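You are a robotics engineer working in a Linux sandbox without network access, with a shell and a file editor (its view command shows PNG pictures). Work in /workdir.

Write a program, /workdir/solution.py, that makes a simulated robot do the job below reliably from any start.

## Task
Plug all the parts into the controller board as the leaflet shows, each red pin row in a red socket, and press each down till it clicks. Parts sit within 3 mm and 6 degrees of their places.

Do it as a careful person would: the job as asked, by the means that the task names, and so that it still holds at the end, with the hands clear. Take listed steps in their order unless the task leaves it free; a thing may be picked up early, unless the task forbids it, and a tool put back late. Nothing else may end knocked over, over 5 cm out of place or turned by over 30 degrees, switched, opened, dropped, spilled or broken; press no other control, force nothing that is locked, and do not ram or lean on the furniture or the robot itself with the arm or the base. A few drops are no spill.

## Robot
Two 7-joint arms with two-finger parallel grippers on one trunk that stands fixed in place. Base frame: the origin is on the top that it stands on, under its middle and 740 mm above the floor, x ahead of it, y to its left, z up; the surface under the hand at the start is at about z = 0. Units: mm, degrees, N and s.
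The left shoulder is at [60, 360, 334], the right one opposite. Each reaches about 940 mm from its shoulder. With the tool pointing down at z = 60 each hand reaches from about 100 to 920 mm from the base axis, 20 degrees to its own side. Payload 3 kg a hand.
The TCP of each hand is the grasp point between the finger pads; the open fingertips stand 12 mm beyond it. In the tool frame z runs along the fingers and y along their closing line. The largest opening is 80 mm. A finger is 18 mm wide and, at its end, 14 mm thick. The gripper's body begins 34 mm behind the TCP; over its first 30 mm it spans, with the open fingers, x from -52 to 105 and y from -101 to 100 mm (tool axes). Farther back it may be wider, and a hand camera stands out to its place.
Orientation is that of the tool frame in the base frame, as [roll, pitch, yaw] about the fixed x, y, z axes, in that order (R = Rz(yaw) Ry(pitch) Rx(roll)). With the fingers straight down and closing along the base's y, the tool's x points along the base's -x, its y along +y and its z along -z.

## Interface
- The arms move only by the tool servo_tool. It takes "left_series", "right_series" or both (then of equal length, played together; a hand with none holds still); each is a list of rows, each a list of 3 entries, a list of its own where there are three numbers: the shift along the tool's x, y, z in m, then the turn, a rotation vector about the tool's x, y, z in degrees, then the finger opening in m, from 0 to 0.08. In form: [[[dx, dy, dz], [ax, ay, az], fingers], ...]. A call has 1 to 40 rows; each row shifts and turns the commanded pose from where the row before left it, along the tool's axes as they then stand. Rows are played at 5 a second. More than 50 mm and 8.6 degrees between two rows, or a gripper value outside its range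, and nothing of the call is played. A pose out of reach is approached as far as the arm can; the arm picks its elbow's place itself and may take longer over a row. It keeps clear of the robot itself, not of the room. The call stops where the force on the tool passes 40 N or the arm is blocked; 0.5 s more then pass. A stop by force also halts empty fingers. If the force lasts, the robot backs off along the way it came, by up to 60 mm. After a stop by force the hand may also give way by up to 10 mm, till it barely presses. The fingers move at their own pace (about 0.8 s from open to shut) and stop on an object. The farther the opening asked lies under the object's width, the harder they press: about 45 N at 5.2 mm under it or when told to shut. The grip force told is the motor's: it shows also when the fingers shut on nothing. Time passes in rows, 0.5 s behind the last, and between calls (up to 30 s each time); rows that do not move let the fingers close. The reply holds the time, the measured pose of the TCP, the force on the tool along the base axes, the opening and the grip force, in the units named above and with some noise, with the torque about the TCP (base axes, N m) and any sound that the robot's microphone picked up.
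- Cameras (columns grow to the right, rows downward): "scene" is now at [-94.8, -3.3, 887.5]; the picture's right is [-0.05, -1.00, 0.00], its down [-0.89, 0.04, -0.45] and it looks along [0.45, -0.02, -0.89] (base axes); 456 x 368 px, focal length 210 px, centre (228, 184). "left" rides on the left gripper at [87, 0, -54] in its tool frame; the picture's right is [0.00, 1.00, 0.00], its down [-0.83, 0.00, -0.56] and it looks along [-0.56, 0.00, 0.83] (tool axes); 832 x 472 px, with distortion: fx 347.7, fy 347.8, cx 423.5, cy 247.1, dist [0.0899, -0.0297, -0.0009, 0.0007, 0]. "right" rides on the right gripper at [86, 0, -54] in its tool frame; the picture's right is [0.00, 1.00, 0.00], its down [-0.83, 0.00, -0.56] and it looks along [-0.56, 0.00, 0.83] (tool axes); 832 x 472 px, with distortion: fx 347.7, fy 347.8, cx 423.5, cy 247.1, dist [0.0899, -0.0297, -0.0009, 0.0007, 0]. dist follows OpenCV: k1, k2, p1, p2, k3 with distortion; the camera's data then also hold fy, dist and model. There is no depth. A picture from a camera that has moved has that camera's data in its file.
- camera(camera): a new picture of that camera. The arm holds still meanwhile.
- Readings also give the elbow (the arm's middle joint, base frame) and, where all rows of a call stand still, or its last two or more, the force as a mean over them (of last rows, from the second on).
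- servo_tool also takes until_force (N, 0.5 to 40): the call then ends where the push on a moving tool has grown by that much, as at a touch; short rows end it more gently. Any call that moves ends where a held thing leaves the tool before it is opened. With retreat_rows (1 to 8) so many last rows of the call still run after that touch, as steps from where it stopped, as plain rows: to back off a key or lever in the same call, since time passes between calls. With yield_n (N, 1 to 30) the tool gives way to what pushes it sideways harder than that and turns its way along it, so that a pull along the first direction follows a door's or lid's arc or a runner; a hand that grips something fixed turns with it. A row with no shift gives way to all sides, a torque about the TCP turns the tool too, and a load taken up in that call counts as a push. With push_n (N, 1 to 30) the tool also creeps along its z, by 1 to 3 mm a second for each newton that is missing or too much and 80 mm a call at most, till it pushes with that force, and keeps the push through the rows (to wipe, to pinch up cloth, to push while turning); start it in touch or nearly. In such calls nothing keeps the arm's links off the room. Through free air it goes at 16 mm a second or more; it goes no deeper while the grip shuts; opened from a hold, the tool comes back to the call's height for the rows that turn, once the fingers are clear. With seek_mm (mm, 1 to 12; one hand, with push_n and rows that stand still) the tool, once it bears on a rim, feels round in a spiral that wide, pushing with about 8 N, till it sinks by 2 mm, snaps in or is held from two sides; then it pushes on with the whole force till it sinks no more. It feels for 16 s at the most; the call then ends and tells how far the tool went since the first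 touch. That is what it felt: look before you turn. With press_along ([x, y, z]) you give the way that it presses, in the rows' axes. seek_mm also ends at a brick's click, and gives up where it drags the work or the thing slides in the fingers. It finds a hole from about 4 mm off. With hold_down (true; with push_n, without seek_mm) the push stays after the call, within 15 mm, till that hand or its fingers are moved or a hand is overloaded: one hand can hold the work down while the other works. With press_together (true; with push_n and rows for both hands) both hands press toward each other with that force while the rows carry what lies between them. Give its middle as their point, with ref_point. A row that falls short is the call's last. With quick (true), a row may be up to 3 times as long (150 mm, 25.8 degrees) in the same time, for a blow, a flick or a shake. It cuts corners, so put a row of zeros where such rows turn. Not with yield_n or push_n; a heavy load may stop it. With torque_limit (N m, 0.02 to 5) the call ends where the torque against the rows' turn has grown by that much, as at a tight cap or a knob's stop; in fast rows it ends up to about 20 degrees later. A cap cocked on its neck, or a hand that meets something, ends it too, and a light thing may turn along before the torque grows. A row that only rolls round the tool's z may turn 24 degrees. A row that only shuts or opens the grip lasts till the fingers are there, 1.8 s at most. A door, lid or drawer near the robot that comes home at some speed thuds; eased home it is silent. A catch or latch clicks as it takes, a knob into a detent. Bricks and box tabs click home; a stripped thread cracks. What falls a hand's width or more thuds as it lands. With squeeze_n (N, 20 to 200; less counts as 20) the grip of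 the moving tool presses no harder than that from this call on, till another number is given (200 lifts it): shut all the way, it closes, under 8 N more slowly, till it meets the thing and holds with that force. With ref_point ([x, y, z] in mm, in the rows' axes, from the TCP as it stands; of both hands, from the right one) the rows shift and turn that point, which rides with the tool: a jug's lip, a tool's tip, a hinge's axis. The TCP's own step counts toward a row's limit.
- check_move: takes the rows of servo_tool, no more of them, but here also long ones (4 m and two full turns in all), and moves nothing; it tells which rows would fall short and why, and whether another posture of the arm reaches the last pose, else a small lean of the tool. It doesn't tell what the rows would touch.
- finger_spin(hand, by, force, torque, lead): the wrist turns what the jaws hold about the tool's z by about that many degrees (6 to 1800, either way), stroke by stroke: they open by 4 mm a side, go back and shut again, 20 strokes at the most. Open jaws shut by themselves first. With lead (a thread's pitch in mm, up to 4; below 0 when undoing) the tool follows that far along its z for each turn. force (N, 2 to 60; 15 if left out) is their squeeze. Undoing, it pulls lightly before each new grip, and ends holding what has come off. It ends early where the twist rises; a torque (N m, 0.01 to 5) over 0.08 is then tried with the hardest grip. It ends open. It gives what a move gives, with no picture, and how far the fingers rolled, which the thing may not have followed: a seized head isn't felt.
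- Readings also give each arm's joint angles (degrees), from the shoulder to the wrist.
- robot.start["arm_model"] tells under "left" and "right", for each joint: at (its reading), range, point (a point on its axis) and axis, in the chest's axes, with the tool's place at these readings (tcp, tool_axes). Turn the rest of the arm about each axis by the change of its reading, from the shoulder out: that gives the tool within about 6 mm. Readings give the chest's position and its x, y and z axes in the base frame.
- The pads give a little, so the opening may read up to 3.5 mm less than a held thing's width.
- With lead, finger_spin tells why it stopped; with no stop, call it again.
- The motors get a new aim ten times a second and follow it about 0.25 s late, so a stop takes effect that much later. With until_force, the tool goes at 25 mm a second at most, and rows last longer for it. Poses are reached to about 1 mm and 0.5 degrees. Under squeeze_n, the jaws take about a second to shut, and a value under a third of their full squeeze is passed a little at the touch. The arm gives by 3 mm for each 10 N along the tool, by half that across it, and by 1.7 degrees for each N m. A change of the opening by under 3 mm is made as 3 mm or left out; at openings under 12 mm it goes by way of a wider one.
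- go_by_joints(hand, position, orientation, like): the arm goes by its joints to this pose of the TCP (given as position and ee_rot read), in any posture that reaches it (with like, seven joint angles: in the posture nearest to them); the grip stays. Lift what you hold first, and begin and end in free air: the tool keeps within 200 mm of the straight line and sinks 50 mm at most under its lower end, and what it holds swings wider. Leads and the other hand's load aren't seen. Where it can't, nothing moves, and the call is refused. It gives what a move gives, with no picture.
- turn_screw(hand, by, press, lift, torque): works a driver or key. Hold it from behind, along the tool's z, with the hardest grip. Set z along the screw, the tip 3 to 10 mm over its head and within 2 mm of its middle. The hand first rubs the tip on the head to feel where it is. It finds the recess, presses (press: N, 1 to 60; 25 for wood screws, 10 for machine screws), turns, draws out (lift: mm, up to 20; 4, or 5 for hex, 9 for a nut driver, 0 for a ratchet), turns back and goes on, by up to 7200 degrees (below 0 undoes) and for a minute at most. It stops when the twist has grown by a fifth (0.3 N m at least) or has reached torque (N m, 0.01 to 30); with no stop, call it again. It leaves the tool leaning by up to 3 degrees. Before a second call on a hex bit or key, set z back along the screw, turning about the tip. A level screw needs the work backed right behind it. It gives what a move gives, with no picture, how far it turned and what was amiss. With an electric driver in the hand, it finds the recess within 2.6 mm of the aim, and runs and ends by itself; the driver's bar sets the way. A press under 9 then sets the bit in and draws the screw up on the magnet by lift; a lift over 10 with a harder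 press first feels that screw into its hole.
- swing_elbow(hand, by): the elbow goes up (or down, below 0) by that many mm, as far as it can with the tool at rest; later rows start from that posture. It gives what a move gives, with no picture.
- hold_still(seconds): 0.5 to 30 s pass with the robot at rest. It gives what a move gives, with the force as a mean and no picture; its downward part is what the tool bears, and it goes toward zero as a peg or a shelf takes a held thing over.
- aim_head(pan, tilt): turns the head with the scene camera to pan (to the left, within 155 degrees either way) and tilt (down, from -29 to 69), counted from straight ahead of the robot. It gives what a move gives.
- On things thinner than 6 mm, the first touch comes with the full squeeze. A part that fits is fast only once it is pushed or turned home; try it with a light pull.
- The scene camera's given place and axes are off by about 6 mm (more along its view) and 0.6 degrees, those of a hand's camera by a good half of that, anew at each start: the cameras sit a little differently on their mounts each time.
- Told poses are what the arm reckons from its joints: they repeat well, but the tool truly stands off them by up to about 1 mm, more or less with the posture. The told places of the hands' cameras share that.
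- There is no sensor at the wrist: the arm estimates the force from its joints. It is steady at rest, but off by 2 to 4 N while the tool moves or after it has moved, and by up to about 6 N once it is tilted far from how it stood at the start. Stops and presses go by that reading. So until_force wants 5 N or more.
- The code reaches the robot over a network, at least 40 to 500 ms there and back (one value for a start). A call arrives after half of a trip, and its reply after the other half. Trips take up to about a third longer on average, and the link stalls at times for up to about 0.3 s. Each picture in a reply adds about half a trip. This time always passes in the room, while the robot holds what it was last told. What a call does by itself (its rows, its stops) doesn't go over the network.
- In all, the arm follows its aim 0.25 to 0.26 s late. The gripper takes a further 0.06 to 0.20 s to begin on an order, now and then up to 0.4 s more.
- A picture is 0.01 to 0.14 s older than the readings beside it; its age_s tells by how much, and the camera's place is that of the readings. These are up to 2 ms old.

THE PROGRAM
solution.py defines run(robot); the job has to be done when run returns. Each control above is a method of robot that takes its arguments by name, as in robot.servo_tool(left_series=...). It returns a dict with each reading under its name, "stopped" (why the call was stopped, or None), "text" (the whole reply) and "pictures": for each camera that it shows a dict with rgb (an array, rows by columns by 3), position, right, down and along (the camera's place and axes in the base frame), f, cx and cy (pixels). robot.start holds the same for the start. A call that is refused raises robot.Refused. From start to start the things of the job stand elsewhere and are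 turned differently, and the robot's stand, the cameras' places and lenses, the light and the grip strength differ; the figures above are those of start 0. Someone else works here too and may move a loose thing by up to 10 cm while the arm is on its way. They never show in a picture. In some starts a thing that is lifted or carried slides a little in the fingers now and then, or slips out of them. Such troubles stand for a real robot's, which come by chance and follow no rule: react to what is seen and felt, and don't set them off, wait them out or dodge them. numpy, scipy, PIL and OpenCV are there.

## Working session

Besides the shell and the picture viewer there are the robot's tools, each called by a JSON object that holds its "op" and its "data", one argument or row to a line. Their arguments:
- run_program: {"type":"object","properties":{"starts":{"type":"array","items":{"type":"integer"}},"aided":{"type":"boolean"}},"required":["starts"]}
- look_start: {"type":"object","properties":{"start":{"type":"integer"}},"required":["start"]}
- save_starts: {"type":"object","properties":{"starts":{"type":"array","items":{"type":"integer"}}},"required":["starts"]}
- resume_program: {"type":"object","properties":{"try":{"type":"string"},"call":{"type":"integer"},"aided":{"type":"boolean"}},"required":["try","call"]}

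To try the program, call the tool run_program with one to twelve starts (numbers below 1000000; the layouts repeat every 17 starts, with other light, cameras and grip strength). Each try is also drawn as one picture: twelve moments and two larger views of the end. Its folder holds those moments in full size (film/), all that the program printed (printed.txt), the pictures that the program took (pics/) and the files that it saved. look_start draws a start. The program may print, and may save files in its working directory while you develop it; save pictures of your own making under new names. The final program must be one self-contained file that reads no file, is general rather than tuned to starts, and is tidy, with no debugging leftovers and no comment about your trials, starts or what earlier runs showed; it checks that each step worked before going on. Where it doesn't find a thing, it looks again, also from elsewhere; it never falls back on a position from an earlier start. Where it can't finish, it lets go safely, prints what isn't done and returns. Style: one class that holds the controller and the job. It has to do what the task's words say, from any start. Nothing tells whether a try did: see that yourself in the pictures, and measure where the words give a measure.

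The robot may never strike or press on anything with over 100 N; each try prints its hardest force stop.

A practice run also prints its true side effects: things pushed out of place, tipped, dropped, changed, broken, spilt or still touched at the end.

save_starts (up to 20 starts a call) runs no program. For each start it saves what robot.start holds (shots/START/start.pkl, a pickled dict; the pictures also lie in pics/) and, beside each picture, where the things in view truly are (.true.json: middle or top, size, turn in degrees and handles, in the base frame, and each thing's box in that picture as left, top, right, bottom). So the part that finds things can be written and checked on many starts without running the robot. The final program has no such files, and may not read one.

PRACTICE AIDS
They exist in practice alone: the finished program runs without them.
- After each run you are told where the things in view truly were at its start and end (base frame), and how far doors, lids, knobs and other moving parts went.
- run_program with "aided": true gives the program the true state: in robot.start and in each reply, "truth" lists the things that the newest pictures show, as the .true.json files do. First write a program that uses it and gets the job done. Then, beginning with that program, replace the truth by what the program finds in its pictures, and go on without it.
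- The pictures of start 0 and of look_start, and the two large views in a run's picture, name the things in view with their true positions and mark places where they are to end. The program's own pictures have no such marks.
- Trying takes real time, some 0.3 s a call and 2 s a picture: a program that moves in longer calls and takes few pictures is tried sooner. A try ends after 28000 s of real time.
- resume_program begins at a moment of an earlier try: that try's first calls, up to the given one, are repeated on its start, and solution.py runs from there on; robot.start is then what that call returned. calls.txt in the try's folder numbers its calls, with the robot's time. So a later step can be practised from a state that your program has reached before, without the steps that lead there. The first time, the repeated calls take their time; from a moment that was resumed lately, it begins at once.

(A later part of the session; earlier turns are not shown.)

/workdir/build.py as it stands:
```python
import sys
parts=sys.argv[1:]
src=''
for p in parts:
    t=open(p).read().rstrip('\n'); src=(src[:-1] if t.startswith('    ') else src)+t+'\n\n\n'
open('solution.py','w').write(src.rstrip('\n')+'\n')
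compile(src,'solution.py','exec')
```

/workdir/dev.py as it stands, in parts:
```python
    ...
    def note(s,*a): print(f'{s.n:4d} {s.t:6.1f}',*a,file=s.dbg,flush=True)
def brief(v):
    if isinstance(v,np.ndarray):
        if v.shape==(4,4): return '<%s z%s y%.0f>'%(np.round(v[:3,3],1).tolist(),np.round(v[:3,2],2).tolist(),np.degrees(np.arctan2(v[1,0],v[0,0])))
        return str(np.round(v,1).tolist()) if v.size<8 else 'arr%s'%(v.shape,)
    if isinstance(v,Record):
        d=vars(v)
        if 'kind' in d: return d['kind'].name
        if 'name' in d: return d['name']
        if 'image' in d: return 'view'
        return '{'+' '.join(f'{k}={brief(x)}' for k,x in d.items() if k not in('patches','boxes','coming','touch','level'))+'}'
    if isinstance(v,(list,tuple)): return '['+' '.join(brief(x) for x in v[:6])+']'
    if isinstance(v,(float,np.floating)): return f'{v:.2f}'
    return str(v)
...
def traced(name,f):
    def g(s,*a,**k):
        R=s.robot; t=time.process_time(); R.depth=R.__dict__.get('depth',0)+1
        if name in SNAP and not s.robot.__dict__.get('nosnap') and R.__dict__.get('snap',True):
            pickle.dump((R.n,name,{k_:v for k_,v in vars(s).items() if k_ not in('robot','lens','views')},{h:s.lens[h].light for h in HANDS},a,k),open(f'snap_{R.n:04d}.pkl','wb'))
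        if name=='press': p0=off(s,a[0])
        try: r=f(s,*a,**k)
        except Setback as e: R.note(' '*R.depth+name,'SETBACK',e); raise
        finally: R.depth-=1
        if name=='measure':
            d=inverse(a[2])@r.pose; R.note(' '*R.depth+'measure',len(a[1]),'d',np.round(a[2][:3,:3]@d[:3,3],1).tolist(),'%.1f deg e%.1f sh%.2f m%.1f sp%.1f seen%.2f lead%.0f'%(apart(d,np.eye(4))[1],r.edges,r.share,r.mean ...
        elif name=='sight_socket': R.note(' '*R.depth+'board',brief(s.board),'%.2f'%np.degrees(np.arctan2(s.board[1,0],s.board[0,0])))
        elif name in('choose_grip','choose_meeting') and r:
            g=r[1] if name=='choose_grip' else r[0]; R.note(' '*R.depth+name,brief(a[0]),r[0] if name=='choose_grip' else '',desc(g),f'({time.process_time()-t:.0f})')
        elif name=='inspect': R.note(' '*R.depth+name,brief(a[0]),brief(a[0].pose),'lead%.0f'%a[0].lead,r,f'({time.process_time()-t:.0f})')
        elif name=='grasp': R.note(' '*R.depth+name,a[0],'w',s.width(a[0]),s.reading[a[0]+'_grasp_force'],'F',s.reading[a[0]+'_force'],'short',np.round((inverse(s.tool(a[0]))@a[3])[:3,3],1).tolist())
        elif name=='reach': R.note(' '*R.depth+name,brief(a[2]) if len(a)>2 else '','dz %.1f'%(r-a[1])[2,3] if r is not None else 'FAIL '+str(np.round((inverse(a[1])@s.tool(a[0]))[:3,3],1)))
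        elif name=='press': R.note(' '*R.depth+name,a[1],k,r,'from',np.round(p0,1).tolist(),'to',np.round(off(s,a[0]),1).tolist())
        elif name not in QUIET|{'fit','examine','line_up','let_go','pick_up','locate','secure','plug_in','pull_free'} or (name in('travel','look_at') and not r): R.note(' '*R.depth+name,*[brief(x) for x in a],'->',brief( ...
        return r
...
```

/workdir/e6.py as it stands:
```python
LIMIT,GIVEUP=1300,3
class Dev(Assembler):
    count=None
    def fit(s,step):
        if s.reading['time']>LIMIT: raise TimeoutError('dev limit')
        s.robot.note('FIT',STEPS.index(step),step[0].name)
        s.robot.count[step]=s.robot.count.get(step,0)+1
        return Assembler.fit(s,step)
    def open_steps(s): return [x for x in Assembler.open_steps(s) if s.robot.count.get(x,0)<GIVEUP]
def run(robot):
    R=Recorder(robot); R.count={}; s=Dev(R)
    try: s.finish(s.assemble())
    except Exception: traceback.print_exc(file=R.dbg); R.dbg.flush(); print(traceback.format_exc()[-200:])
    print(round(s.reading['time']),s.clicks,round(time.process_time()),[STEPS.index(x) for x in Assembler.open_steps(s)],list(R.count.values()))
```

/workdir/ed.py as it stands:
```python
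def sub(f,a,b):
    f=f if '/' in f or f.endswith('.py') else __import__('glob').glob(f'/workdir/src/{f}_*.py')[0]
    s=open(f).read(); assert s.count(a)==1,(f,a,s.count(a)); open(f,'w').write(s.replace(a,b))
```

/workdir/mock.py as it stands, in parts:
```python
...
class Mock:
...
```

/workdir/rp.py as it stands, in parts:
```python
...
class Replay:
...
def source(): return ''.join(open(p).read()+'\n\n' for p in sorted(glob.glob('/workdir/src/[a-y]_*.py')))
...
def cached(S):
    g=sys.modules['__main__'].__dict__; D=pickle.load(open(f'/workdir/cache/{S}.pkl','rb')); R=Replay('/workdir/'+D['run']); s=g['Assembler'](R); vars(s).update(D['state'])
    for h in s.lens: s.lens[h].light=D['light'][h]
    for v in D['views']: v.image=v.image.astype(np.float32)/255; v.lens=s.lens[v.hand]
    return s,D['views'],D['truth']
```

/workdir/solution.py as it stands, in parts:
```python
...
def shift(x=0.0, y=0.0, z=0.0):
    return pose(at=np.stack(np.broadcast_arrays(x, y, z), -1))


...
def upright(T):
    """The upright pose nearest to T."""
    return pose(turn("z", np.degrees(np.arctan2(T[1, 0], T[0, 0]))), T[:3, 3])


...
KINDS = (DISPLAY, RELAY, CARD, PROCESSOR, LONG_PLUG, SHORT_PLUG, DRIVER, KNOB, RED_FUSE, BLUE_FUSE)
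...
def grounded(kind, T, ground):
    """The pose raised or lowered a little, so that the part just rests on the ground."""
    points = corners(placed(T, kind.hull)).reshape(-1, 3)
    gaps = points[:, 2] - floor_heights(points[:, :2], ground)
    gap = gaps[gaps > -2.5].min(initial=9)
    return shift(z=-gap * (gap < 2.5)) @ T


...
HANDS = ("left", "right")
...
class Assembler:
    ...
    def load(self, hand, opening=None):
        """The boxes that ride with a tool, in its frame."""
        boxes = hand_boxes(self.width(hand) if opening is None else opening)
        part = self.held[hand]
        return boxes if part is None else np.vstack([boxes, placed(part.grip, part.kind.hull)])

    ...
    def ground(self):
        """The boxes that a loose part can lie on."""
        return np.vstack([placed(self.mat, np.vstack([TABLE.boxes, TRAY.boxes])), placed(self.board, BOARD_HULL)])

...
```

{"op": "run_program", "data": {
  "starts": [35,36,37,38,39,40]
}}

```text
start 35: the program ran to its end; ended at 49 s after 28 calls; force stops 0; side effects: none; picture: runs/013_start35/film.png
truly, at the start (base frame, mm): stepper driver middle [474.0, 310.0, 7.0], turned -151.0 degrees; processor module middle [303.0, 268.0, 20.0], turned -90.0 degrees; card reader middle [475.0, -230.0, 11.0], turned 95.0 degrees; display module middle [247.0, 262.0, 22.0], turned -90.0 degrees; heater relay middle [415.0, -150.0, 28.0], turned -90.0 degrees; red fuse middle [484.0, -90.0, 2.0], turned 44.0 degrees; controller leaflet middle [614.0, 41.0, 133.0], turned -91.0 degrees; controller board middle [333.0, 40.0, 27.0], turned -90.0 degrees; controller kit board middle [333.0, 40.0, 10.0], turned -90.0 degrees; yellow duster middle [513.0, -432.0, 23.0], its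 own corners [[556.0, -410.0, 1.0], [473.0, -333.0, 1.0], [529.0, -382.0, 31.0], [515.0, -518.0, 1.0]], 21% lying open
truly, at the end (base frame, mm): stepper driver middle [474.0, 310.0, 7.0], turned -151.0 degrees; stepper driver middle [411.0, 240.0, 24.0], turned -90.0 degrees; stepper driver middle [248.0, 352.0, 12.0], turned 96.0 degrees; stepper driver middle [414.0, 181.0, 17.0], turned -20.0 degrees; processor module middle [303.0, 268.0, 20.0], turned -90.0 degrees; card reader middle [475.0, -230.0, 11.0], turned 95.0 degrees; display module middle [247.0, 262.0, 22.0], turned -90.0 degrees; heater relay middle [415.0, -150.0, 28.0], turned -90.0 degrees; red fuse middle [484.0, -90.0, 2.0], turned 44.0 degrees; blue fuse middle [412.0, -98.0, 12.0], turned 78.0 degrees; long terminal plug middle [299.0, -153.0, 22.0], turned -90.0 degrees; short terminal plug middle [327.0, -306.0, 7.0], turned -35.0 degrees; menu knob middle [245.0, -152.0, 27.0], turned -90.0 degrees; yellow duster middle [513.0, -432.0, 23.0], its own corners [[556.0, -410.0, 1.0], [473.0, -333.0, 1.0], [529.0, -382.0, 31.0], [515.0, -518.0, 1.0]], 21% lying open; controller leaflet middle [614.0, 41.0, 133.0], turned -91.0 degrees; controller board middle [333.0, 40.0, 27.0], turned -90.0 degrees
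^^^^^^^^^^^^^^^^^^^^^^^^^^^^^^^^^^^^^^^^^^^^^^^^^^^^^^^^^^^^^^^^^^^^^^^^^^^^^^^^^^^^^^^^^^^^^^^^^
_pickle.PicklingError: Can't pickle <class '<run_path>.Record'>: import of module '<run_path>' failed

49 0 87 [0, 1, 2, 3, 4, 5, 6, 7, 8, 9, 10, 11, 12, 13] [1]

start 36: the program ran to its end; ended at 49 s after 28 calls; force stops 0; side effects: none; picture: runs/013_start36/film.png
truly, at the start (base frame, mm): card reader middle [473.0, -327.0, 11.0], turned -82.0 degrees; display module middle [247.0, 162.0, 22.0], turned -90.0 degrees; heater relay middle [470.0, -203.0, 19.0], turned 0.0 degrees; blue fuse middle [400.0, -192.0, 12.0], turned -61.0 degrees; controller leaflet middle [619.0, -48.0, 133.0], turned -90.0 degrees; yellow duster middle [513.0, -532.0, 23.0], its own corners [[556.0, -510.0, 1.0], [473.0, -433.0, 1.0], [529.0, -482.0, 31.0], [515.0, -618.0, 1.0]], 21% lying open; controller board middle [333.0, -60.0, 27.0], turned -90.0 degrees; controller kit board middle [333.0, -60.0, 10.0], turned -90.0 degrees
truly, at the end (base frame, mm): stepper driver middle [333.0, 267.0, 9.0], turned 114.0 degrees; stepper driver middle [411.0, 140.0, 24.0], turned -90.0 degrees; stepper driver middle [353.0, 195.0, 24.0], turned 0.0 degrees; stepper driver middle [353.0, 140.0, 24.0], turned -90.0 degrees; processor module middle [303.0, 168.0, 20.0], turned -90.0 degrees; card reader middle [473.0, -327.0, 11.0], turned -82.0 degrees; display module middle [247.0, 162.0, 22.0], turned -90.0 degrees; heater relay middle [470.0, -203.0, 19.0], turned 0.0 degrees; red fuse middle [355.0, -238.0, 22.0], turned -90.0 degrees; blue fuse middle [400.0, -192.0, 12.0], turned -61.0 degrees; long terminal plug middle [299.0, -253.0, 22.0], turned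 -90.0 degrees; short terminal plug middle [327.0, -359.0, 17.0], turned -79.0 degrees; short terminal plug middle [282.0, -382.0, 7.0], turned -1.0 degrees; menu knob middle [245.0, -252.0, 27.0], turned -90.0 degrees; yellow duster middle [513.0, -532.0, 23.0], its own corners [[556.0, -510.0, 1.0], [473.0, -433.0, 1.0], [529.0, -482.0, 31.0], [515.0, -618.0, 1.0]], 21% lying open; controller leaflet middle [619.0, -48.0, 133.0], turned -90.0 degrees
^^^^^^^^^^^^^^^^^^^^^^^^^^^^^^^^^^^^^^^^^^^^^^^^^^^^^^^^^^^^^^^^^^^^^^^^^^^^^^^^^^^^^^^^^^^^^^^^^
_pickle.PicklingError: Can't pickle <class '<run_path>.Record'>: import of module '<run_path>' failed

49 0 95 [0, 1, 2, 3, 4, 5, 6, 7, 8, 9, 10, 11, 12, 13] [1]

start 37: the program ran to its end; ended at 47 s after 28 calls; force stops 0; side effects: none; picture: runs/013_start37/film.png
truly, at the start (base frame, mm): stepper driver middle [435.0, 264.0, 7.0], turned 96.0 degrees; processor module middle [303.0, 168.0, 20.0], turned -90.0 degrees; card reader middle [437.0, -380.0, 6.0], turned -93.0 degrees; display module middle [247.0, 162.0, 22.0], turned -90.0 degrees; heater relay middle [443.0, -197.0, 23.0], turned -41.0 degrees; long terminal plug middle [299.0, -253.0, 22.0], turned -90.0 degrees; controller leaflet middle [617.0, -64.0, 133.0], turned -93.0 degrees; controller board middle [333.0, -60.0, 27.0], turned -90.0 degrees; controller kit board middle [333.0, -60.0, 10.0], turned -90.0 degrees; yellow duster middle [513.0, -532.0, 23.0], its own corners [[556.0, -510.0, 1.0], [473.0, -433.0, 1.0], [529.0, -482.0, 31.0], [515.0, -618.0, 1.0]], 21% lying open
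truly, at the end (base frame, mm): stepper driver middle [435.0, 264.0, 7.0], turned 96.0 degrees; stepper driver middle [411.0, 140.0, 24.0], turned -90.0 degrees; stepper driver middle [368.0, 274.0, 7.0], turned 144.0 degrees; stepper driver middle [353.0, 140.0, 24.0], turned -90.0 degrees; processor module middle [303.0, 168.0, 20.0], turned -90.0 degrees; card reader middle [437.0, -380.0, 6.0], turned -93.0 degrees; display module middle [247.0, 162.0, 22.0], turned -90.0 degrees; heater relay middle [443.0, -197.0, 23.0], turned -41.0 degrees; red fuse middle [355.0, -238.0, 22.0], turned -90.0 degrees; blue fuse middle [355.0, -282.0, 22.0], turned -90.0 degrees; long terminal plug middle [299.0, -253.0, 22.0], turned -90.0 degrees; short terminal plug middle [327.0, -393.0, 7.0], turned 71.0 degrees; menu knob middle [245.0, -252.0, 27.0], turned -90.0 degrees; yellow duster middle [513.0, -532.0, 23.0], its own corners [[556.0, -510.0, 1.0], [473.0, -433.0, 1.0], [529.0, -482.0, 31.0], [515.0, -618.0, 1.0]], 21% lying open; controller leaflet middle [617.0, -64.0, 133.0], turned -93.0 degrees; controller board middle [333.0, -60.0, 27.0], turned -90.0 degrees
^^^^^^^^^^^^^^^^^^^^^^^^^^^^^^^^^^^^^^^^^^^^^^^^^^^^^^^^^^^^^^^^^^^^^^^^^^^^^^^^^^^^^^^^^^^^^^^^^
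_pickle.PicklingError: Can't pickle <class '<run_path>.Record'>: import of module '<run_path>' failed

47 0 98 [0, 1, 2, 3, 4, 5, 6, 7, 8, 9, 10, 11, 12, 13] [1]

start 38: the program ran to its end; ended at 45 s after 28 calls; force stops 0; side effects: none; picture: runs/013_start38/film.png
truly, at the start (base frame, mm): stepper driver middle [460.0, 462.0, 9.0], turned 89.0 degrees; stepper driver middle [449.0, 295.0, 17.0], turned 89.0 degrees; stepper driver middle [467.0, 403.0, 11.0], turned 0.0 degrees; stepper driver middle [511.0, 153.0, 7.0], turned 13.0 degrees; processor module middle [303.0, 368.0, 20.0], turned -90.0 degrees; card reader middle [399.0, -168.0, 11.0], turned -127.0 degrees; display module middle [247.0, 362.0, 22.0], turned -90.0 degrees; heater relay middle [415.0, -50.0, 28.0], turned -90.0 degrees; long terminal plug middle [299.0, -53.0, 22.0], turned -90.0 degrees; controller leaflet middle [622.0, 160.0, 133.0], turned -89.0 degrees; controller board middle [333.0, 140.0, 27.0], turned -90.0 degrees; controller kit board middle [333.0, 140.0, 10.0], turned -90.0 degrees
truly, at the end (base frame, mm): stepper driver middle [460.0, 462.0, 9.0], turned 89.0 degrees; stepper driver middle [449.0, 295.0, 17.0], turned 89.0 degrees; stepper driver middle [467.0, 403.0, 11.0], turned 0.0 degrees; stepper driver middle [511.0, 153.0, 7.0], turned 13.0 degrees; processor module middle [303.0, 368.0, 20.0], turned -90.0 degrees; card reader middle [399.0, -168.0, 11.0], turned -127.0 degrees; display module middle [247.0, 362.0, 22.0], turned -90.0 degrees; heater relay middle [415.0, -50.0, 28.0], turned -90.0 degrees; red fuse middle [355.0, -38.0, 22.0], turned -90.0 degrees; blue fuse middle [355.0, -82.0, 22.0], turned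 -90.0 degrees; long terminal plug middle [299.0, -53.0, 22.0], turned -90.0 degrees; short terminal plug middle [351.0, -230.0, 7.0], turned 106.0 degrees; menu knob middle [245.0, -52.0, 27.0], turned -90.0 degrees; yellow duster middle [513.0, -332.0, 23.0], its own corners [[556.0, -310.0, 1.0], [474.0, -233.0, 1.0], [529.0, -282.0, 31.0], [515.0, -418.0, 1.0]], 21% lying open; controller board middle [333.0, 140.0, 27.0], turned -90.0 degrees; controller kit board middle [333.0, 140.0, 10.0], turned -90.0 degrees
^^^^^^^^^^^^^^^^^^^^^^^^^^^^^^^^^^^^^^^^^^^^^^^^^^^^^^^^^^^^^^^^^^^^^^^^^^^^^^^^^^^^^^^^^^^^^^^^^
_pickle.PicklingError: Can't pickle <class '<run_path>.Record'>: import of module '<run_path>' failed

45 0 76 [0, 1, 2, 3, 4, 5, 6, 7, 8, 9, 10, 11, 12, 13] [1]

start 39: the program ran to its end; ended at 58 s after 28 calls; force stops 0; side effects: none; picture: runs/013_start39/film.png
truly, at the start (base frame, mm): stepper driver middle [373.0, 365.0, 7.0], turned -120.0 degrees; stepper driver middle [471.0, 39.0, 7.0], turned 3.0 degrees; stepper driver middle [439.0, 378.0, 7.0], turned 30.0 degrees; processor module middle [303.0, 268.0, 20.0], turned -90.0 degrees; display module middle [247.0, 262.0, 22.0], turned -90.0 degrees; heater relay middle [487.0, -92.0, 13.0], turned -30.0 degrees; controller leaflet middle [614.0, 36.0, 133.0], turned -89.0 degrees; yellow duster middle [513.0, -432.0, 23.0], its own corners [[556.0, -410.0, 1.0], [473.0, -333.0, 1.0], [529.0, -382.0, 31.0], [515.0, -518.0, 1.0]], 21% lying open; controller board middle [333.0, 40.0, 27.0], turned -90.0 degrees; controller kit board middle [333.0, 40.0, 10.0], turned -90.0 degrees
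truly, at the end (base frame, mm): stepper driver middle [373.0, 365.0, 7.0], turned -120.0 degrees; stepper driver middle [471.0, 39.0, 7.0], turned 3.0 degrees; stepper driver middle [439.0, 378.0, 7.0], turned 30.0 degrees; stepper driver middle [349.0, 178.0, 17.0], turned -160.0 degrees; processor module middle [303.0, 268.0, 20.0], turned -90.0 degrees; card reader middle [415.0, -215.0, 19.0], turned 0.0 degrees; display module middle [247.0, 262.0, 22.0], turned -90.0 degrees; heater relay middle [487.0, -92.0, 13.0], turned -30.0 degrees; red fuse middle [355.0, -138.0, 22.0], turned -90.0 degrees; blue fuse middle [371.0, -100.0, 12.0], turned 44.0 degrees; long terminal plug middle [299.0, -153.0, 22.0], turned -90.0 degrees; short terminal plug middle [324.0, -305.0, 7.0], turned 172.0 degrees; menu knob middle [245.0, -152.0, 27.0], turned -90.0 degrees; yellow duster middle [513.0, -432.0, 23.0], its own corners [[556.0, -410.0, 1.0], [473.0, -333.0, 1.0], [529.0, -382.0, 31.0], [515.0, -518.0, 1.0]], 21% lying open; controller leaflet middle [614.0, 36.0, 133.0], turned -89.0 degrees; controller board middle [333.0, 40.0, 27.0], turned -90.0 degrees
^^^^^^^^^^^^^^^^^^^^^^^^^^^^^^^^^^^^^^^^^^^^^^^^^^^^^^^^^^^^^^^^^^^^^^^^^^^^^^^^^^^^^^^^^^^^^^^^^
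_pickle.PicklingError: Can't pickle <class '<run_path>.Record'>: import of module '<run_path>' failed

57 0 79 [0, 1, 2, 3, 4, 5, 6, 7, 8, 9, 10, 11, 12, 13] [1]

start 40: the program ran to its end; ended at 46 s after 28 calls; force stops 0; side effects: none; picture: runs/013_start40/film.png
truly, at the start (base frame, mm): stepper driver middle [468.0, 124.0, 7.0], turned -12.0 degrees; processor module middle [253.0, 218.0, 20.0], turned -90.0 degrees; card reader middle [412.0, -352.0, 6.0], turned 19.0 degrees; display module middle [197.0, 212.0, 22.0], turned -90.0 degrees; heater relay middle [365.0, -200.0, 28.0], turned -90.0 degrees; long terminal plug middle [249.0, -203.0, 22.0], turned -90.0 degrees; controller leaflet middle [581.0, -2.0, 133.0], turned -90.0 degrees; controller board middle [283.0, -10.0, 27.0], turned -90.0 degrees; controller kit board middle [283.0, -10.0, 10.0], turned -90.0 degrees
truly, at the end (base frame, mm): stepper driver middle [354.0, 340.0, 7.0], turned 141.0 degrees; stepper driver middle [468.0, 124.0, 7.0], turned -12.0 degrees; stepper driver middle [302.0, 327.0, 7.0], turned 99.0 degrees; stepper driver middle [303.0, 190.0, 24.0], turned -90.0 degrees; processor module middle [253.0, 218.0, 20.0], turned -90.0 degrees; card reader middle [412.0, -352.0, 6.0], turned 19.0 degrees; display module middle [197.0, 212.0, 22.0], turned -90.0 degrees; heater relay middle [365.0, -200.0, 28.0], turned -90.0 degrees; red fuse middle [387.0, -153.0, 12.0], turned -161.0 degrees; blue fuse middle [393.0, -27.0, 12.0], turned -138.0 degrees; long terminal plug middle [249.0, -203.0, 22.0], turned -90.0 degrees; short terminal plug middle [314.0, -360.0, 7.0], turned -148.0 degrees; menu knob middle [195.0, -202.0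, 27.0], turned -90.0 degrees; yellow duster middle [463.0, -482.0, 23.0], its own corners [[506.0, -460.0, 1.0], [424.0, -383.0, 1.0], [479.0, -432.0, 31.0], [465.0, -568.0, 1.0]], 21% lying open; controller board middle [283.0, -10.0, 27.0], turned -90.0 degrees; controller kit board middle [283.0, -10.0, 10.0], turned -90.0 degrees
^^^^^^^^^^^^^^^^^^^^^^^^^^^^^^^^^^^^^^^^^^^^^^^^^^^^^^^^^^^^^^^^^^^^^^^^^^^^^^^^^^^^^^^^^^^^^^^^^
_pickle.PicklingError: Can't pickle <class '<run_path>.Record'>: import of module '<run_path>' failed

46 0 82 [0, 1, 2, 3, 4, 5, 6, 7, 8, 9, 10, 11, 12, 13] [1]
```

```bash
cd /workdir && export OMP_NUM_THREADS=1 OPENBLAS_NUM_THREADS=1 && cat > /tmp/e.py <<'EOF'
from ed import sub
sub('dev.py',"""            pickle.dump((R.n,name,{k_:v for k_,v in vars(s).items() if k_ not in('robot','lens','views')},{h:s.lens[h].light for h in HANDS},a,k),open(f'snap_{R.n:04d}.pkl','wb'))
""","""            with open(f'snap_{R.n:04d}.pkl','wb') as fh: Saver(fh).dump((R.n,name,{k_:(v if k_!='reading' else {**v,'pictures':{}}) for k_,v in vars(s).items() if k_ not in('robot','lens','views')},{h:s.lens[h].light for h in HANDS},a,k))
""")
sub('dev.py',"def brief(v):","""class Saver(pickle.Pickler):
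    def persistent_id(s,o): return 'Record' if o is Record else o.name if isinstance(o,Record) and any(o is k for k in KINDS) else None
class Loader(pickle.Unpickler):
    def persistent_load(s,i): return Record if i=='Record' else next(k for k in KINDS if k.name==i)
def brief(v):""")
EOF
PYTHONPATH=. python3 /tmp/e.py
cat > smoke.py <<'EOF'
# runs the built solution.py (as the runner loads it) on the mock; argv: layout, sim-time limit
import sys,os,runpy
from rp import *
exec(source()); exec(open('mock.py').read())
S=int(sys.argv[1]); s,V,truth=cached(S); P=pickle.load(open(f'cache/{S}_parts.pkl','rb')); KN={k.name:k for k in KINDS}
D=pickle.load(open(f'cache/{S}.pkl','rb')); st=Replay(D['run']).start; s.board=s.mat=upright(shift(z=-s.mat[2,3])@s.mat)
m=Mock(st,s.mat,s.leaflet,[(KN[n],grounded(KN[n],T,s.ground())) for n,T in P['parts']],seed=S)
G=runpy.run_path('solution.py'); os.makedirs(f'mock/{S}',exist_ok=True); os.chdir(f'mock/{S}'); os.system('rm -f snap_*')
G['run'].__globals__.update(G)
if len(sys.argv)>2: G['run'].__globals__['LIMIT']=float(sys.argv[2])
G['run'](m); print(S,m.log)
EOF
python3 build.py src/[a-y]_*.py dev.py e6.py && timeout 500 python3 smoke.py 19 60; ls -la mock/19
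```

```text
~^^^^^^
  File "solution.py", line 2046, in fit
    if s.reading['time']>LIMIT: raise TimeoutError('dev limit')
                                ^^^^^^^^^^^^^^^^^^^^^^^^^^^^^^^
TimeoutError: dev limit

78 1 86 [1, 2, 3, 4, 5, 6, 7, 8, 9, 10, 11, 12, 13] [1]
19 [('snap', 'stepper driver', np.float64(0.1), 0, 73)]
total 76
drwxr-xr-x 2 agent agent  4096 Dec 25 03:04 .
drwxr-xr-x 5 agent agent  4096 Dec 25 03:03 ..
-rw-r--r-- 1 agent agent 51273 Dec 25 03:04 calls.pkl
-rw-r--r-- 1 agent agent  1969 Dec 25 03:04 dbg.txt
-rw-r--r-- 1 agent agent 11883 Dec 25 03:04 snap_0028.pkl
```

{"op": "run_program", "data": {
  "starts": [35,36,37,38,39,40]
}}

```text
start 35: the program ran to its end; ended at 1309 s after 734 calls; force stops 0; side effects: none; picture: runs/014_start35/film.png
truly, at the start (base frame, mm): stepper driver middle [474.0, 310.0, 7.0], turned -151.0 degrees; processor module middle [303.0, 268.0, 20.0], turned -90.0 degrees; card reader middle [475.0, -230.0, 11.0], turned 95.0 degrees; display module middle [247.0, 262.0, 22.0], turned -90.0 degrees; heater relay middle [415.0, -150.0, 28.0], turned -90.0 degrees; red fuse middle [484.0, -90.0, 2.0], turned 44.0 degrees; controller leaflet middle [614.0, 41.0, 133.0], turned -91.0 degrees; controller board middle [333.0, 40.0, 27.0], turned -90.0 degrees; controller kit board middle [333.0, 40.0, 10.0], turned -90.0 degrees; yellow duster middle [513.0, -432.0, 23.0], its own corners [[556.0, -410.0, 1.0], [473.0, -333.0, 1.0], [529.0, -382.0, 31.0], [515.0, -518.0, 1.0]], 21% lying open
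truly, at the end (base frame, mm): stepper driver middle [325.0, 396.0, 11.0], turned -90.0 degrees; stepper driver middle [383.0, 241.0, 30.0], turned -45.0 degrees; stepper driver middle [248.0, 352.0, 11.0], turned 97.0 degrees; processor module middle [324.0, 285.0, 26.0], turned -90.0 degrees; display module middle [247.0, 262.0, 21.0], turned -90.0 degrees; controller board middle [333.0, 40.0, 27.0], turned -90.0 degrees; controller kit board middle [333.0, 40.0, 10.0], turned -90.0 degrees; controller leaflet middle [615.0, 41.0, 133.0], turned -91.0 degrees
~^^^^^^
  File "solution.py", line 2046, in fit
    if s.reading['time']>LIMIT: raise TimeoutError('dev limit')
                                ^^^^^^^^^^^^^^^^^^^^^^^^^^^^^^^
TimeoutError: dev limit

1309 0 421 [0, 1, 2, 3, 4, 5, 6, 7, 8, 9, 10, 11, 12, 13] [3, 3, 3, 3, 3, 3]

start 36: the program ran to its end; ended at 1304 s after 763 calls; force stops 0; side effects: none; picture: runs/014_start36/film.png
truly, at the start (base frame, mm): card reader middle [473.0, -327.0, 11.0], turned -82.0 degrees; display module middle [247.0, 162.0, 22.0], turned -90.0 degrees; heater relay middle [470.0, -203.0, 19.0], turned 0.0 degrees; blue fuse middle [400.0, -192.0, 12.0], turned -61.0 degrees; controller leaflet middle [619.0, -48.0, 133.0], turned -90.0 degrees; yellow duster middle [513.0, -532.0, 23.0], its own corners [[556.0, -510.0, 1.0], [473.0, -433.0, 1.0], [529.0, -482.0, 31.0], [515.0, -618.0, 1.0]], 21% lying open; controller board middle [333.0, -60.0, 27.0], turned -90.0 degrees; controller kit board middle [333.0, -60.0, 10.0], turned -90.0 degrees
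truly, at the end (base frame, mm): stepper driver middle [352.0, 297.0, 11.0], turned -90.0 degrees; stepper driver middle [377.0, 20.0, 37.0], turned -89.0 degrees; stepper driver middle [382.0, 143.0, 30.0], turned -90.0 degrees; processor module middle [338.0, 8.0, 33.0], turned -90.0 degrees; display module middle [294.0, -10.0, 34.0], turned -90.0 degrees; heater relay middle [302.0, 143.0, 32.0], turned 178.0 degrees; red fuse middle [355.0, -238.0, 22.0], turned -90.0 degrees; blue fuse middle [271.0, 298.0, 2.0], turned 2.0 degrees; long terminal plug middle [299.0, -253.0, 22.0], turned -90.0 degrees; short terminal plug middle [327.0, -359.0, 17.0], turned -79.0 degrees; menu knob middle [245.0, -252.0, 27.0], turned -90.0 degrees; controller board middle [333.0, -60.0, 27.0], turned -90.0 degrees; controller kit board middle [333.0, -60.0, 10.0], turned -90.0 degrees
~^^^^^^
  File "solution.py", line 2046, in fit
    if s.reading['time']>LIMIT: raise TimeoutError('dev limit')
                                ^^^^^^^^^^^^^^^^^^^^^^^^^^^^^^^
TimeoutError: dev limit

1303 3 270 [1, 2, 3, 4, 7, 8, 9, 10, 11, 12, 13] [2, 3, 3, 3, 3, 3, 1, 3, 1]

start 37: the program ran to its end; ended at 1325 s after 774 calls; force stops 0; side effects: none; picture: runs/014_start37/film.png
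truly, at the start (base frame, mm): stepper driver middle [435.0, 264.0, 7.0], turned 96.0 degrees; processor module middle [303.0, 168.0, 20.0], turned -90.0 degrees; card reader middle [437.0, -380.0, 6.0], turned -93.0 degrees; display module middle [247.0, 162.0, 22.0], turned -90.0 degrees; heater relay middle [443.0, -197.0, 23.0], turned -41.0 degrees; long terminal plug middle [299.0, -253.0, 22.0], turned -90.0 degrees; controller leaflet middle [617.0, -64.0, 133.0], turned -93.0 degrees; controller board middle [333.0, -60.0, 27.0], turned -90.0 degrees; controller kit board middle [333.0, -60.0, 10.0], turned -90.0 degrees; yellow duster middle [513.0, -532.0, 23.0], its own corners [[556.0, -510.0, 1.0], [473.0, -433.0, 1.0], [529.0, -482.0, 31.0], [515.0, -618.0, 1.0]], 21% lying open
truly, at the end (base frame, mm): stepper driver middle [351.0, 296.0, 11.0], turned -90.0 degrees; stepper driver middle [377.0, 20.0, 35.0], turned -90.0 degrees; stepper driver middle [353.0, 185.0, 30.0], turned -91.0 degrees; stepper driver middle [383.0, 140.0, 30.0], turned -90.0 degrees; processor module middle [270.0, 295.0, 7.0], turned -93.0 degrees; card reader middle [270.0, 304.0, 11.0], turned 1.0 degrees; display module middle [294.0, -10.0, 34.0], turned -90.0 degrees; long terminal plug middle [299.0, -253.0, 22.0], turned -90.0 degrees; short terminal plug middle [210.0, -276.0, 17.0], turned -175.0 degrees; menu knob middle [245.0, -252.0, 27.0], turned -90.0 degrees; controller board middle [333.0, -60.0, 27.0], turned -90.0 degrees; controller kit board middle [333.0, -60.0, 10.0], turned -90.0 degrees; controller leaflet middle [617.0, -64.0, 133.0], turned -93.0 degrees
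~^^^^^^
  File "solution.py", line 2046, in fit
    if s.reading['time']>LIMIT: raise TimeoutError('dev limit')
                                ^^^^^^^^^^^^^^^^^^^^^^^^^^^^^^^
TimeoutError: dev limit

1325 2 366 [1, 2, 3, 4, 5, 7, 8, 9, 10, 11, 12, 13] [2, 3, 3, 3, 3, 3, 2]

start 38: the program ran to its end; ended at 1340 s after 798 calls; force stops 0; side effects: none; picture: runs/014_start38/film.png
truly, at the start (base frame, mm): stepper driver middle [460.0, 462.0, 9.0], turned 89.0 degrees; stepper driver middle [449.0, 295.0, 17.0], turned 89.0 degrees; stepper driver middle [467.0, 403.0, 11.0], turned 0.0 degrees; stepper driver middle [511.0, 153.0, 7.0], turned 13.0 degrees; processor module middle [303.0, 368.0, 20.0], turned -90.0 degrees; card reader middle [399.0, -168.0, 11.0], turned -127.0 degrees; display module middle [247.0, 362.0, 22.0], turned -90.0 degrees; heater relay middle [415.0, -50.0, 28.0], turned -90.0 degrees; long terminal plug middle [299.0, -53.0, 22.0], turned -90.0 degrees; controller leaflet middle [622.0, 160.0, 133.0], turned -89.0 degrees; controller board middle [333.0, 140.0, 27.0], turned -90.0 degrees; controller kit board middle [333.0, 140.0, 10.0], turned -90.0 degrees
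truly, at the end (base frame, mm): stepper driver middle [378.0, 150.0, 42.0], turned -91.0 degrees; card reader middle [341.0, 153.0, 43.0], turned -90.0 degrees; display module middle [247.0, 362.0, 21.0], turned -90.0 degrees; heater relay middle [262.0, -97.0, 35.0], turned -135.0 degrees; blue fuse middle [355.0, -82.0, 22.0], turned -90.0 degrees; long terminal plug middle [299.0, -52.0, 22.0], turned -90.0 degrees; menu knob middle [245.0, -52.0, 27.0], turned -90.0 degrees; controller board middle [334.0, 141.0, 31.0], turned -91.0 degrees; controller kit board middle [333.0, 140.0, 10.0], turned -90.0 degrees; yellow duster middle [513.0, -332.0, 23.0], its own corners [[556.0, -310.0, 1.0], [474.0, -233.0, 1.0], [529.0, -282.0, 31.0], [515.0, -418.0, 1.0]], 21% lying open; controller leaflet middle [623.0, 161.0, 133.0], turned -89.0 degrees
~^^^^^^
  File "solution.py", line 2046, in fit
    if s.reading['time']>LIMIT: raise TimeoutError('dev limit')
                                ^^^^^^^^^^^^^^^^^^^^^^^^^^^^^^^
TimeoutError: dev limit

1340 1 293 [0, 1, 3, 4, 5, 6, 7, 8, 9, 10, 11, 12, 13] [3, 3, 3, 3, 3, 3, 3, 2]

start 39: the program ran to its end; ended at 1348 s after 700 calls; force stops 0; side effects: none; picture: runs/014_start39/film.png
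truly, at the start (base frame, mm): stepper driver middle [373.0, 365.0, 7.0], turned -120.0 degrees; stepper driver middle [471.0, 39.0, 7.0], turned 3.0 degrees; stepper driver middle [439.0, 378.0, 7.0], turned 30.0 degrees; processor module middle [303.0, 268.0, 20.0], turned -90.0 degrees; display module middle [247.0, 262.0, 22.0], turned -90.0 degrees; heater relay middle [487.0, -92.0, 13.0], turned -30.0 degrees; controller leaflet middle [614.0, 36.0, 133.0], turned -89.0 degrees; yellow duster middle [513.0, -432.0, 23.0], its own corners [[556.0, -410.0, 1.0], [473.0, -333.0, 1.0], [529.0, -382.0, 31.0], [515.0, -518.0, 1.0]], 21% lying open; controller board middle [333.0, 40.0, 27.0], turned -90.0 degrees; controller kit board middle [333.0, 40.0, 10.0], turned -90.0 degrees
truly, at the end (base frame, mm): stepper driver middle [293.0, 396.0, 11.0], turned -45.0 degrees; processor module middle [324.0, 285.0, 26.0], turned -90.0 degrees; card reader middle [383.0, 395.0, 6.0], turned -45.0 degrees; display module middle [294.0, 90.0, 34.0], turned -90.0 degrees; controller board middle [333.0, 40.0, 27.0], turned -90.0 degrees; controller kit board middle [333.0, 40.0, 10.0], turned -90.0 degrees; controller leaflet middle [614.0, 36.0, 133.0], turned -89.0 degrees
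~^^^^^^
  File "solution.py", line 2046, in fit
    if s.reading['time']>LIMIT: raise TimeoutError('dev limit')
                                ^^^^^^^^^^^^^^^^^^^^^^^^^^^^^^^
TimeoutError: dev limit

1347 1 223 [0, 1, 2, 3, 4, 5, 7, 8, 9, 10, 11, 12, 13] [3, 3, 3, 3, 3, 3, 1]

start 40: the program ran to its end; ended at 1321 s after 779 calls; force stops 0; side effects: none; picture: runs/014_start40/film.png
truly, at the start (base frame, mm): stepper driver middle [468.0, 124.0, 7.0], turned -12.0 degrees; processor module middle [253.0, 218.0, 20.0], turned -90.0 degrees; card reader middle [412.0, -352.0, 6.0], turned 19.0 degrees; display module middle [197.0, 212.0, 22.0], turned -90.0 degrees; heater relay middle [365.0, -200.0, 28.0], turned -90.0 degrees; long terminal plug middle [249.0, -203.0, 22.0], turned -90.0 degrees; controller leaflet middle [581.0, -2.0, 133.0], turned -90.0 degrees; controller board middle [283.0, -10.0, 27.0], turned -90.0 degrees; controller kit board middle [283.0, -10.0, 10.0], turned -90.0 degrees
truly, at the end (base frame, mm): stepper driver middle [305.0, -248.0, 30.0], turned -90.0 degrees; card reader middle [414.0, -355.0, 6.0], turned 18.0 degrees; display module middle [243.0, 39.0, 34.0], turned -89.0 degrees; heater relay middle [245.0, -358.0, 16.0], turned -135.0 degrees; red fuse middle [387.0, -153.0, 12.0], turned -161.0 degrees; blue fuse middle [392.0, -28.0, 12.0], turned -138.0 degrees; long terminal plug middle [249.0, -203.0, 22.0], turned -90.0 degrees; short terminal plug middle [314.0, -360.0, 7.0], turned -148.0 degrees; short terminal plug middle [138.0, -242.0, 8.0], turned 76.0 degrees; menu knob middle [195.0, -202.0, 27.0], turned -90.0 degrees; yellow duster middle [463.0, -482.0, 23.0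], its own corners [[506.0, -460.0, 1.0], [424.0, -383.0, 1.0], [479.0, -432.0, 31.0], [465.0, -568.0, 1.0]], 21% lying open; controller board middle [283.0, -10.0, 27.0], turned -89.0 degrees; controller kit board middle [283.0, -10.0, 10.0], turned -90.0 degrees
~^^^^^^
  File "solution.py", line 2046, in fit
    if s.reading['time']>LIMIT: raise TimeoutError('dev limit')
                                ^^^^^^^^^^^^^^^^^^^^^^^^^^^^^^^
TimeoutError: dev limit

1321 1 267 [0, 1, 2, 3, 4, 5, 7, 8, 9, 10, 11, 12, 13] [3, 3, 3, 3, 3, 3, 1, 1]
```

```bash
cd /workdir; cut -c1-170 runs/014_start35/dbg.txt | head -120; for s in 35 36 37 38 39 40; do grep SETBACK runs/014_start$s/dbg.txt | awk '{$1="";$2="";print}' ; done | sort | uniq -c | sort -rn
```

```text
   6    6.4   find_kit [view view] -> True (3.7)
  13   22.6   calibrate left -> [view view view] (5.2)
  24   42.0   calibrate right -> [view view view] (4.9)
  28   48.4  get_bearings 0 -> [view view view view view view] (18.0)
  28   48.4  take_stock [view view view view view view] -> None (64.1)
  28   48.4 FIT 0 stepper driver
  32   83.9    inspect stepper driver <[479.4, 311.6, 9.4] z[-0.85, -0.46, -0.26] y-151> lead213 True (1)
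  32   83.9    choose_grip stepper driver left [y20/30 a89 tip[-6, 0, -5] sk0 c0.7] (3)
  37   93.8    measure 1 d [0.1, -0.5, 0.0] 0.5 deg e32.6 sh0.71 m0.9 sp0.2 seen1.00 lead560
  43  102.3   ! servo_tool the force on the tool changed by as much as was asked; the c 
  44  103.1    reach 1.35 dz -0.1
  45  104.1    grasp left w 19.8 41.6 F [-1.3, -1.1, -1.4] short [-0.5, 0.4, -0.4]
  49  108.3    measure 1 d [-0.6, -1.7, -1.0] 1.9 deg e17.5 sh0.40 m-1.0 sp0.5 seen1.04 lead878
  49  108.3    examine SETBACK it cannot be made out in the fingers
  49  108.3   fit SETBACK it cannot be made out in the fingers
  52  115.9   ! servo_tool the force on the tool changed by as much as was asked; the c 
  54  119.3   put_down left -> None (0.3)
  54  119.3  empty_hands -> None (0.3)
  54  119.3 FIT 0 stepper driver
  58  124.0    inspect stepper driver <[411.0, 181.2, 19.4] z[0.91, -0.33, -0.26] y-20> lead408 True (1)
  58  124.0    choose_grip stepper driver left [y20/31 a100 tip[2, 0, -2] sk0 c1.4] (3)
  62  131.5    measure 1 d [-0.2, 0.3, 0.0] 0.2 deg e46.7 sh0.77 m1.0 sp0.1 seen1.01 lead759
  70  141.6    reach 1.01 dz 0.0
  71  142.6    grasp left w 19.5 41.7 F [-0.7, 1.0, 1.1] short [0.1, 0.1, -0.2]
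  75  146.8    measure 1 d [0.5, -0.7, -0.1] 1.2 deg e54.9 sh0.67 m0.5 sp0.4 seen1.09 lead1147
  75  146.8    choose_meeting left  [x9/21 a1 tip[0, 0, 11] sk0 c0.7] (2)
  82  158.9     measure 2 d [1.8, -0.4, -0.1] 6.8 deg e19.9 sh0.39 m-0.4 sp0.4 seen1.03 lead1392
  82  158.9     examine SETBACK it cannot be made out in the fingers
  82  158.9    hand_over SETBACK it cannot be made out in the fingers
  82  158.9   fit SETBACK it cannot be made out in the fingers
  86  169.0   ! servo_tool the force on the tool changed by as much as was asked; the c 
  88  172.7   put_down left -> None (0.5)
  88  172.7  empty_hands -> None (0.5)
  88  172.7 FIT 0 stepper driver
  92  176.9    inspect stepper driver <[248.7, 355.2, 9.8] z[0.14, -0.85, 0.5] y96> lead256 True (1)
  92  176.9    choose_grip stepper driver left [y20/33 a80 tip[1, 0, -4] sk1 c1.1] (4)
  94  183.3 REFUSED go_by_joints it found no way there; nothing moved
  96  186.0 REFUSED go_by_joints it found no way there; nothing moved
  98  189.7 REFUSED go_by_joints it found no way there; nothing moved
  98  189.7    travel left [-55.7, 16.8, 11.1, 163.2, -136.7, -18.3, 10.0] -> False (0.1)
  98  189.7    pick_up SETBACK the arm finds no way to it
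  98  189.7   fit SETBACK the arm finds no way to it
  98  189.7  empty_hands -> None (0.0)
  98  189.7 FIT 1 stepper driver
 102  194.2    inspect stepper driver <[411.9, 238.6, 19.8] z[0.0, 0.01, 1.0] y-91> lead362 True (1)
 102  194.2    choose_grip stepper driver left [x9/21 a0 tip[0, 1, 10] sk0 c0.7] (1)
 106  199.7    measure 1 d [-0.0, 0.1, -0.0] 0.5 deg e18.0 sh0.57 m1.8 sp0.0 seen1.00 lead682
 115  210.5    reach None dz 0.0
 116  211.5    grasp left w 7.6 42.2 F [-0.6, 2.6, 2.0] short [0.4, -1.0, -0.1]
 117  212.8   ! servo_tool the force on the tool changed by as much as was asked; the c 
 123  219.5    measure 1 d [0.1, -0.3, -0.3] 1.0 deg e30.2 sh0.51 m-0.6 sp0.2 seen0.98 lead741
 123  219.5    examine SETBACK it cannot be made out in the fingers
 123  219.5   fit SETBACK it cannot be made out in the fingers
 126  226.4   ! servo_tool the force on the tool changed by as much as was asked; the c 
 128  230.0   put_down left -> None (0.3)
 128  230.0  empty_hands -> None (0.3)
 128  230.0 FIT 1 stepper driver
 132  234.4    inspect stepper driver <[384.3, 385.0, 9.3] z[-0.01, -0.97, -0.26] y-90> lead221 True (1)
 132  234.4    choose_grip stepper driver left [y20/30 a98 tip[-5, 0, -3] sk0 c0.8] (3)
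 136  242.8    measure 1 d [0.0, -0.0, 0.0] 0.4 deg e39.7 sh0.78 m0.9 sp0.0 seen1.02 lead532
 145  253.7    reach None dz 0.0
 146  254.7    grasp left w 19.8 42.1 F [-1.4, -0.3, -0.1] short [0.6, 0.4, 0.2]
 150  259.0    measure 1 d [0.6, -0.8, 0.8] 1.9 deg e43.7 sh0.67 m-0.5 sp0.3 seen1.13 lead961
 150  259.0    examine SETBACK it cannot be made out in the fingers
 150  259.0   fit SETBACK it cannot be made out in the fingers
 153  265.9   ! servo_tool the force on the tool changed by as much as was asked; the c 
 155  269.3   put_down left -> None (0.3)
 155  269.3  empty_hands -> None (0.3)
 155  269.3 FIT 1 stepper driver
 159  275.3    inspect stepper driver <[354.7, -200.2, 28.3] z[-0.01, -0.97, -0.26] y-91> lead285 True (1)
 159  275.3    choose_grip stepper driver left [y20/33 a105 tip[-3, 0, 0] sk0 c0.8] (4)
 165  288.6    measure 1 d [-0.1, -0.5, 0.3] 0.7 deg e24.6 sh0.57 m0.9 sp0.0 seen1.00 lead664
 171  296.5    reach None dz 0.0
 172  297.7    grasp left w 19.5 41.9 F [-1.1, 0.5, 0.6] short [0.1, -0.5, -0.1]
 176  301.8    measure 1 d [1.0, -1.1, 0.3] 2.2 deg e42.3 sh0.73 m1.1 sp0.3 seen1.10 lead1120
 176  301.8    choose_meeting left  [x9/21 a1 tip[0, -2, 11] sk0 c0.7] (2)
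 182  311.1     measure 2 d [-0.0, -0.6, -0.3] 0.6 deg e20.0 sh0.47 m-0.8 sp0.3 seen0.99 lead1325
 182  311.1     examine SETBACK it cannot be made out in the fingers
 182  311.1    hand_over SETBACK it cannot be made out in the fingers
 182  311.1   fit SETBACK it cannot be made out in the fingers
 186  321.4   ! servo_tool the force on the tool changed by as much as was asked; the c 
 188  325.2   put_down left -> None (0.5)
 188  325.2  empty_hands -> None (0.5)
 188  325.2 FIT 2 stepper driver
 192  329.2    inspect stepper driver <[248.8, 355.4, 9.7] z[0.14, -0.86, 0.49] y97> lead230 True (1)
 192  329.2    choose_grip stepper driver left [y20/31 a90 tip[-1, 0, -3] sk0 c1.0] (4)
 194  335.3 REFUSED go_by_joints it found no way there; nothing moved
 196  338.0 REFUSED go_by_joints it found no way there; nothing moved
 198  341.7 REFUSED go_by_joints it found no way there; nothing moved
 198  341.7    travel left [-64.2, 25.1, 12.0, 159.0, -139.0, -23.3, 5.0] -> False (0.1)
 198  341.7    pick_up SETBACK the arm finds no way to it
 198  341.7   fit SETBACK the arm finds no way to it
 198  341.7  empty_hands -> None (0.0)
 198  341.7 FIT 2 stepper driver
 202  346.5    inspect stepper driver <[382.3, 240.4, 25.9] z[0.01, 0.01, 1.0] y-90> lead391 True (1)
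 202  346.5    choose_grip stepper driver left [x9/19 a0 tip[0, -1, 9] sk0 c0.7] (1)
 206  352.4    measure 1 d [-0.1, -0.1, -0.1] 0.6 deg e19.3 sh0.50 m1.7 sp0.0 seen1.01 lead725
 212  360.3    reach None dz 0.0
 213  361.3    grasp left w 7.9 41.6 F [-0.5, -0.1, 0.1] short [-0.4, 0.1, -0.3]
 217  365.5    measure 1 d [0.6, -0.7, 0.3] 2.2 deg e34.2 sh0.53 m-0.1 sp0.5 seen0.95 lead767
 217  365.5    examine SETBACK it cannot be made out in the fingers
 217  365.5   fit SETBACK it cannot be made out in the fingers
 220  372.8   ! servo_tool the force on the tool changed by as much as was asked; the c 
 222  376.4   put_down left -> None (0.4)
 222  376.4  empty_hands -> None (0.4)
 222  376.4 FIT 2 stepper driver
 226  380.9    inspect stepper driver <[384.4, 389.6, 9.4] z[0.04, -0.97, -0.26] y-87> lead219 True (1)
 226  380.9    choose_grip stepper driver left [y20/31 a122 tip[-4, 0, 0] sk0 c0.9] (3)
 230  389.1    measure 1 d [-0.6, -0.2, -0.1] 0.6 deg e47.6 sh0.58 m2.5 sp0.0 seen1.00 lead427
 233  394.5   ! servo_tool the force on the tool changed by as much as was asked; the c 
 234  395.3    reach 1.93 dz -0.1
 235  396.3    grasp left w 19.5 41.9 F [-0.5, -0.7, -0.1] short [-0.7, 0.0, -0.3]
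 239  400.5    measure 1 d [0.4, -0.1, 0.3] 1.4 deg e33.1 sh0.47 m2.0 sp0.1 seen1.21 lead801
 239  400.5    choose_meeting left  [x9/21 a1 tip[0, 0, 11] sk0 c0.7] (2)
 245  410.5     measure 2 d [-0.3, 0.4, -0.5] 1.2 deg e40.0 sh0.53 m0.7 sp0.3 seen1.00 lead1078
 245  410.5    measure 1 d [0.7, 0.5, -0.1] 0.1 deg e25.1 sh0.57 m-1.1 sp0.4 seen0.78 lead1213
 251  419.6    reach  dz 0.0
 252  420.8    grasp right w 7.9 41.9 F [-1.1, -4.0, 3.1] short [-0.0, 0.1, 0.0]
 257  425.4     measure 2 d [-0.3, -0.2, -0.4] 2.6 deg e19.7 sh0.38 m0.4 sp0.4 seen0.76 lead1223
 257  425.4   hand_over left [stepper driver -10 44] -> right (3.9)
     79   fit SETBACK it cannot be made out in the fingers
     79   examine SETBACK it cannot be made out in the fingers
     32   plug_in SETBACK it cannot be made out in the fingers
     32   line_up SETBACK it cannot be made out in the fingers
     13   sight_socket SETBACK the board is not where it was
     13   plug_in SETBACK the board is not where it was
     13   line_up SETBACK the board is not where it was
     13   fit SETBACK the board is not where it was
     12   hand_over SETBACK it cannot be made out in the fingers
      6   pick_up SETBACK the arm finds no way to it
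      6   fit SETBACK the arm finds no way to it
      5   locate SETBACK it is nowhere to be seen
      5   fit SETBACK it is nowhere to be seen
      3   pick_up SETBACK it has been moved
      3   fit SETBACK it has been moved
      2   hand_over SETBACK the hands do not meet
      2   fit SETBACK the hands do not meet
      1   plug_in SETBACK the arm finds no way to its socket
      1   plug_in SETBACK something is in the way over its socket
      1   pick_up SETBACK the fingers do not get hold of it
      1   pick_up SETBACK it slips out of the fingers
      1   hand_over SETBACK the other hand cannot take it over
      1   grasp SETBACK the fingers do not get hold of it
      1   fit SETBACK the other hand cannot take it over
      1   fit SETBACK the fingers do not get hold of it
      1   fit SETBACK the arm finds no way to its socket
      1   fit SETBACK something is in the way over its socket
      1   fit SETBACK it slips out of the fingers
      1   choose_meeting SETBACK the other hand cannot take it over
```

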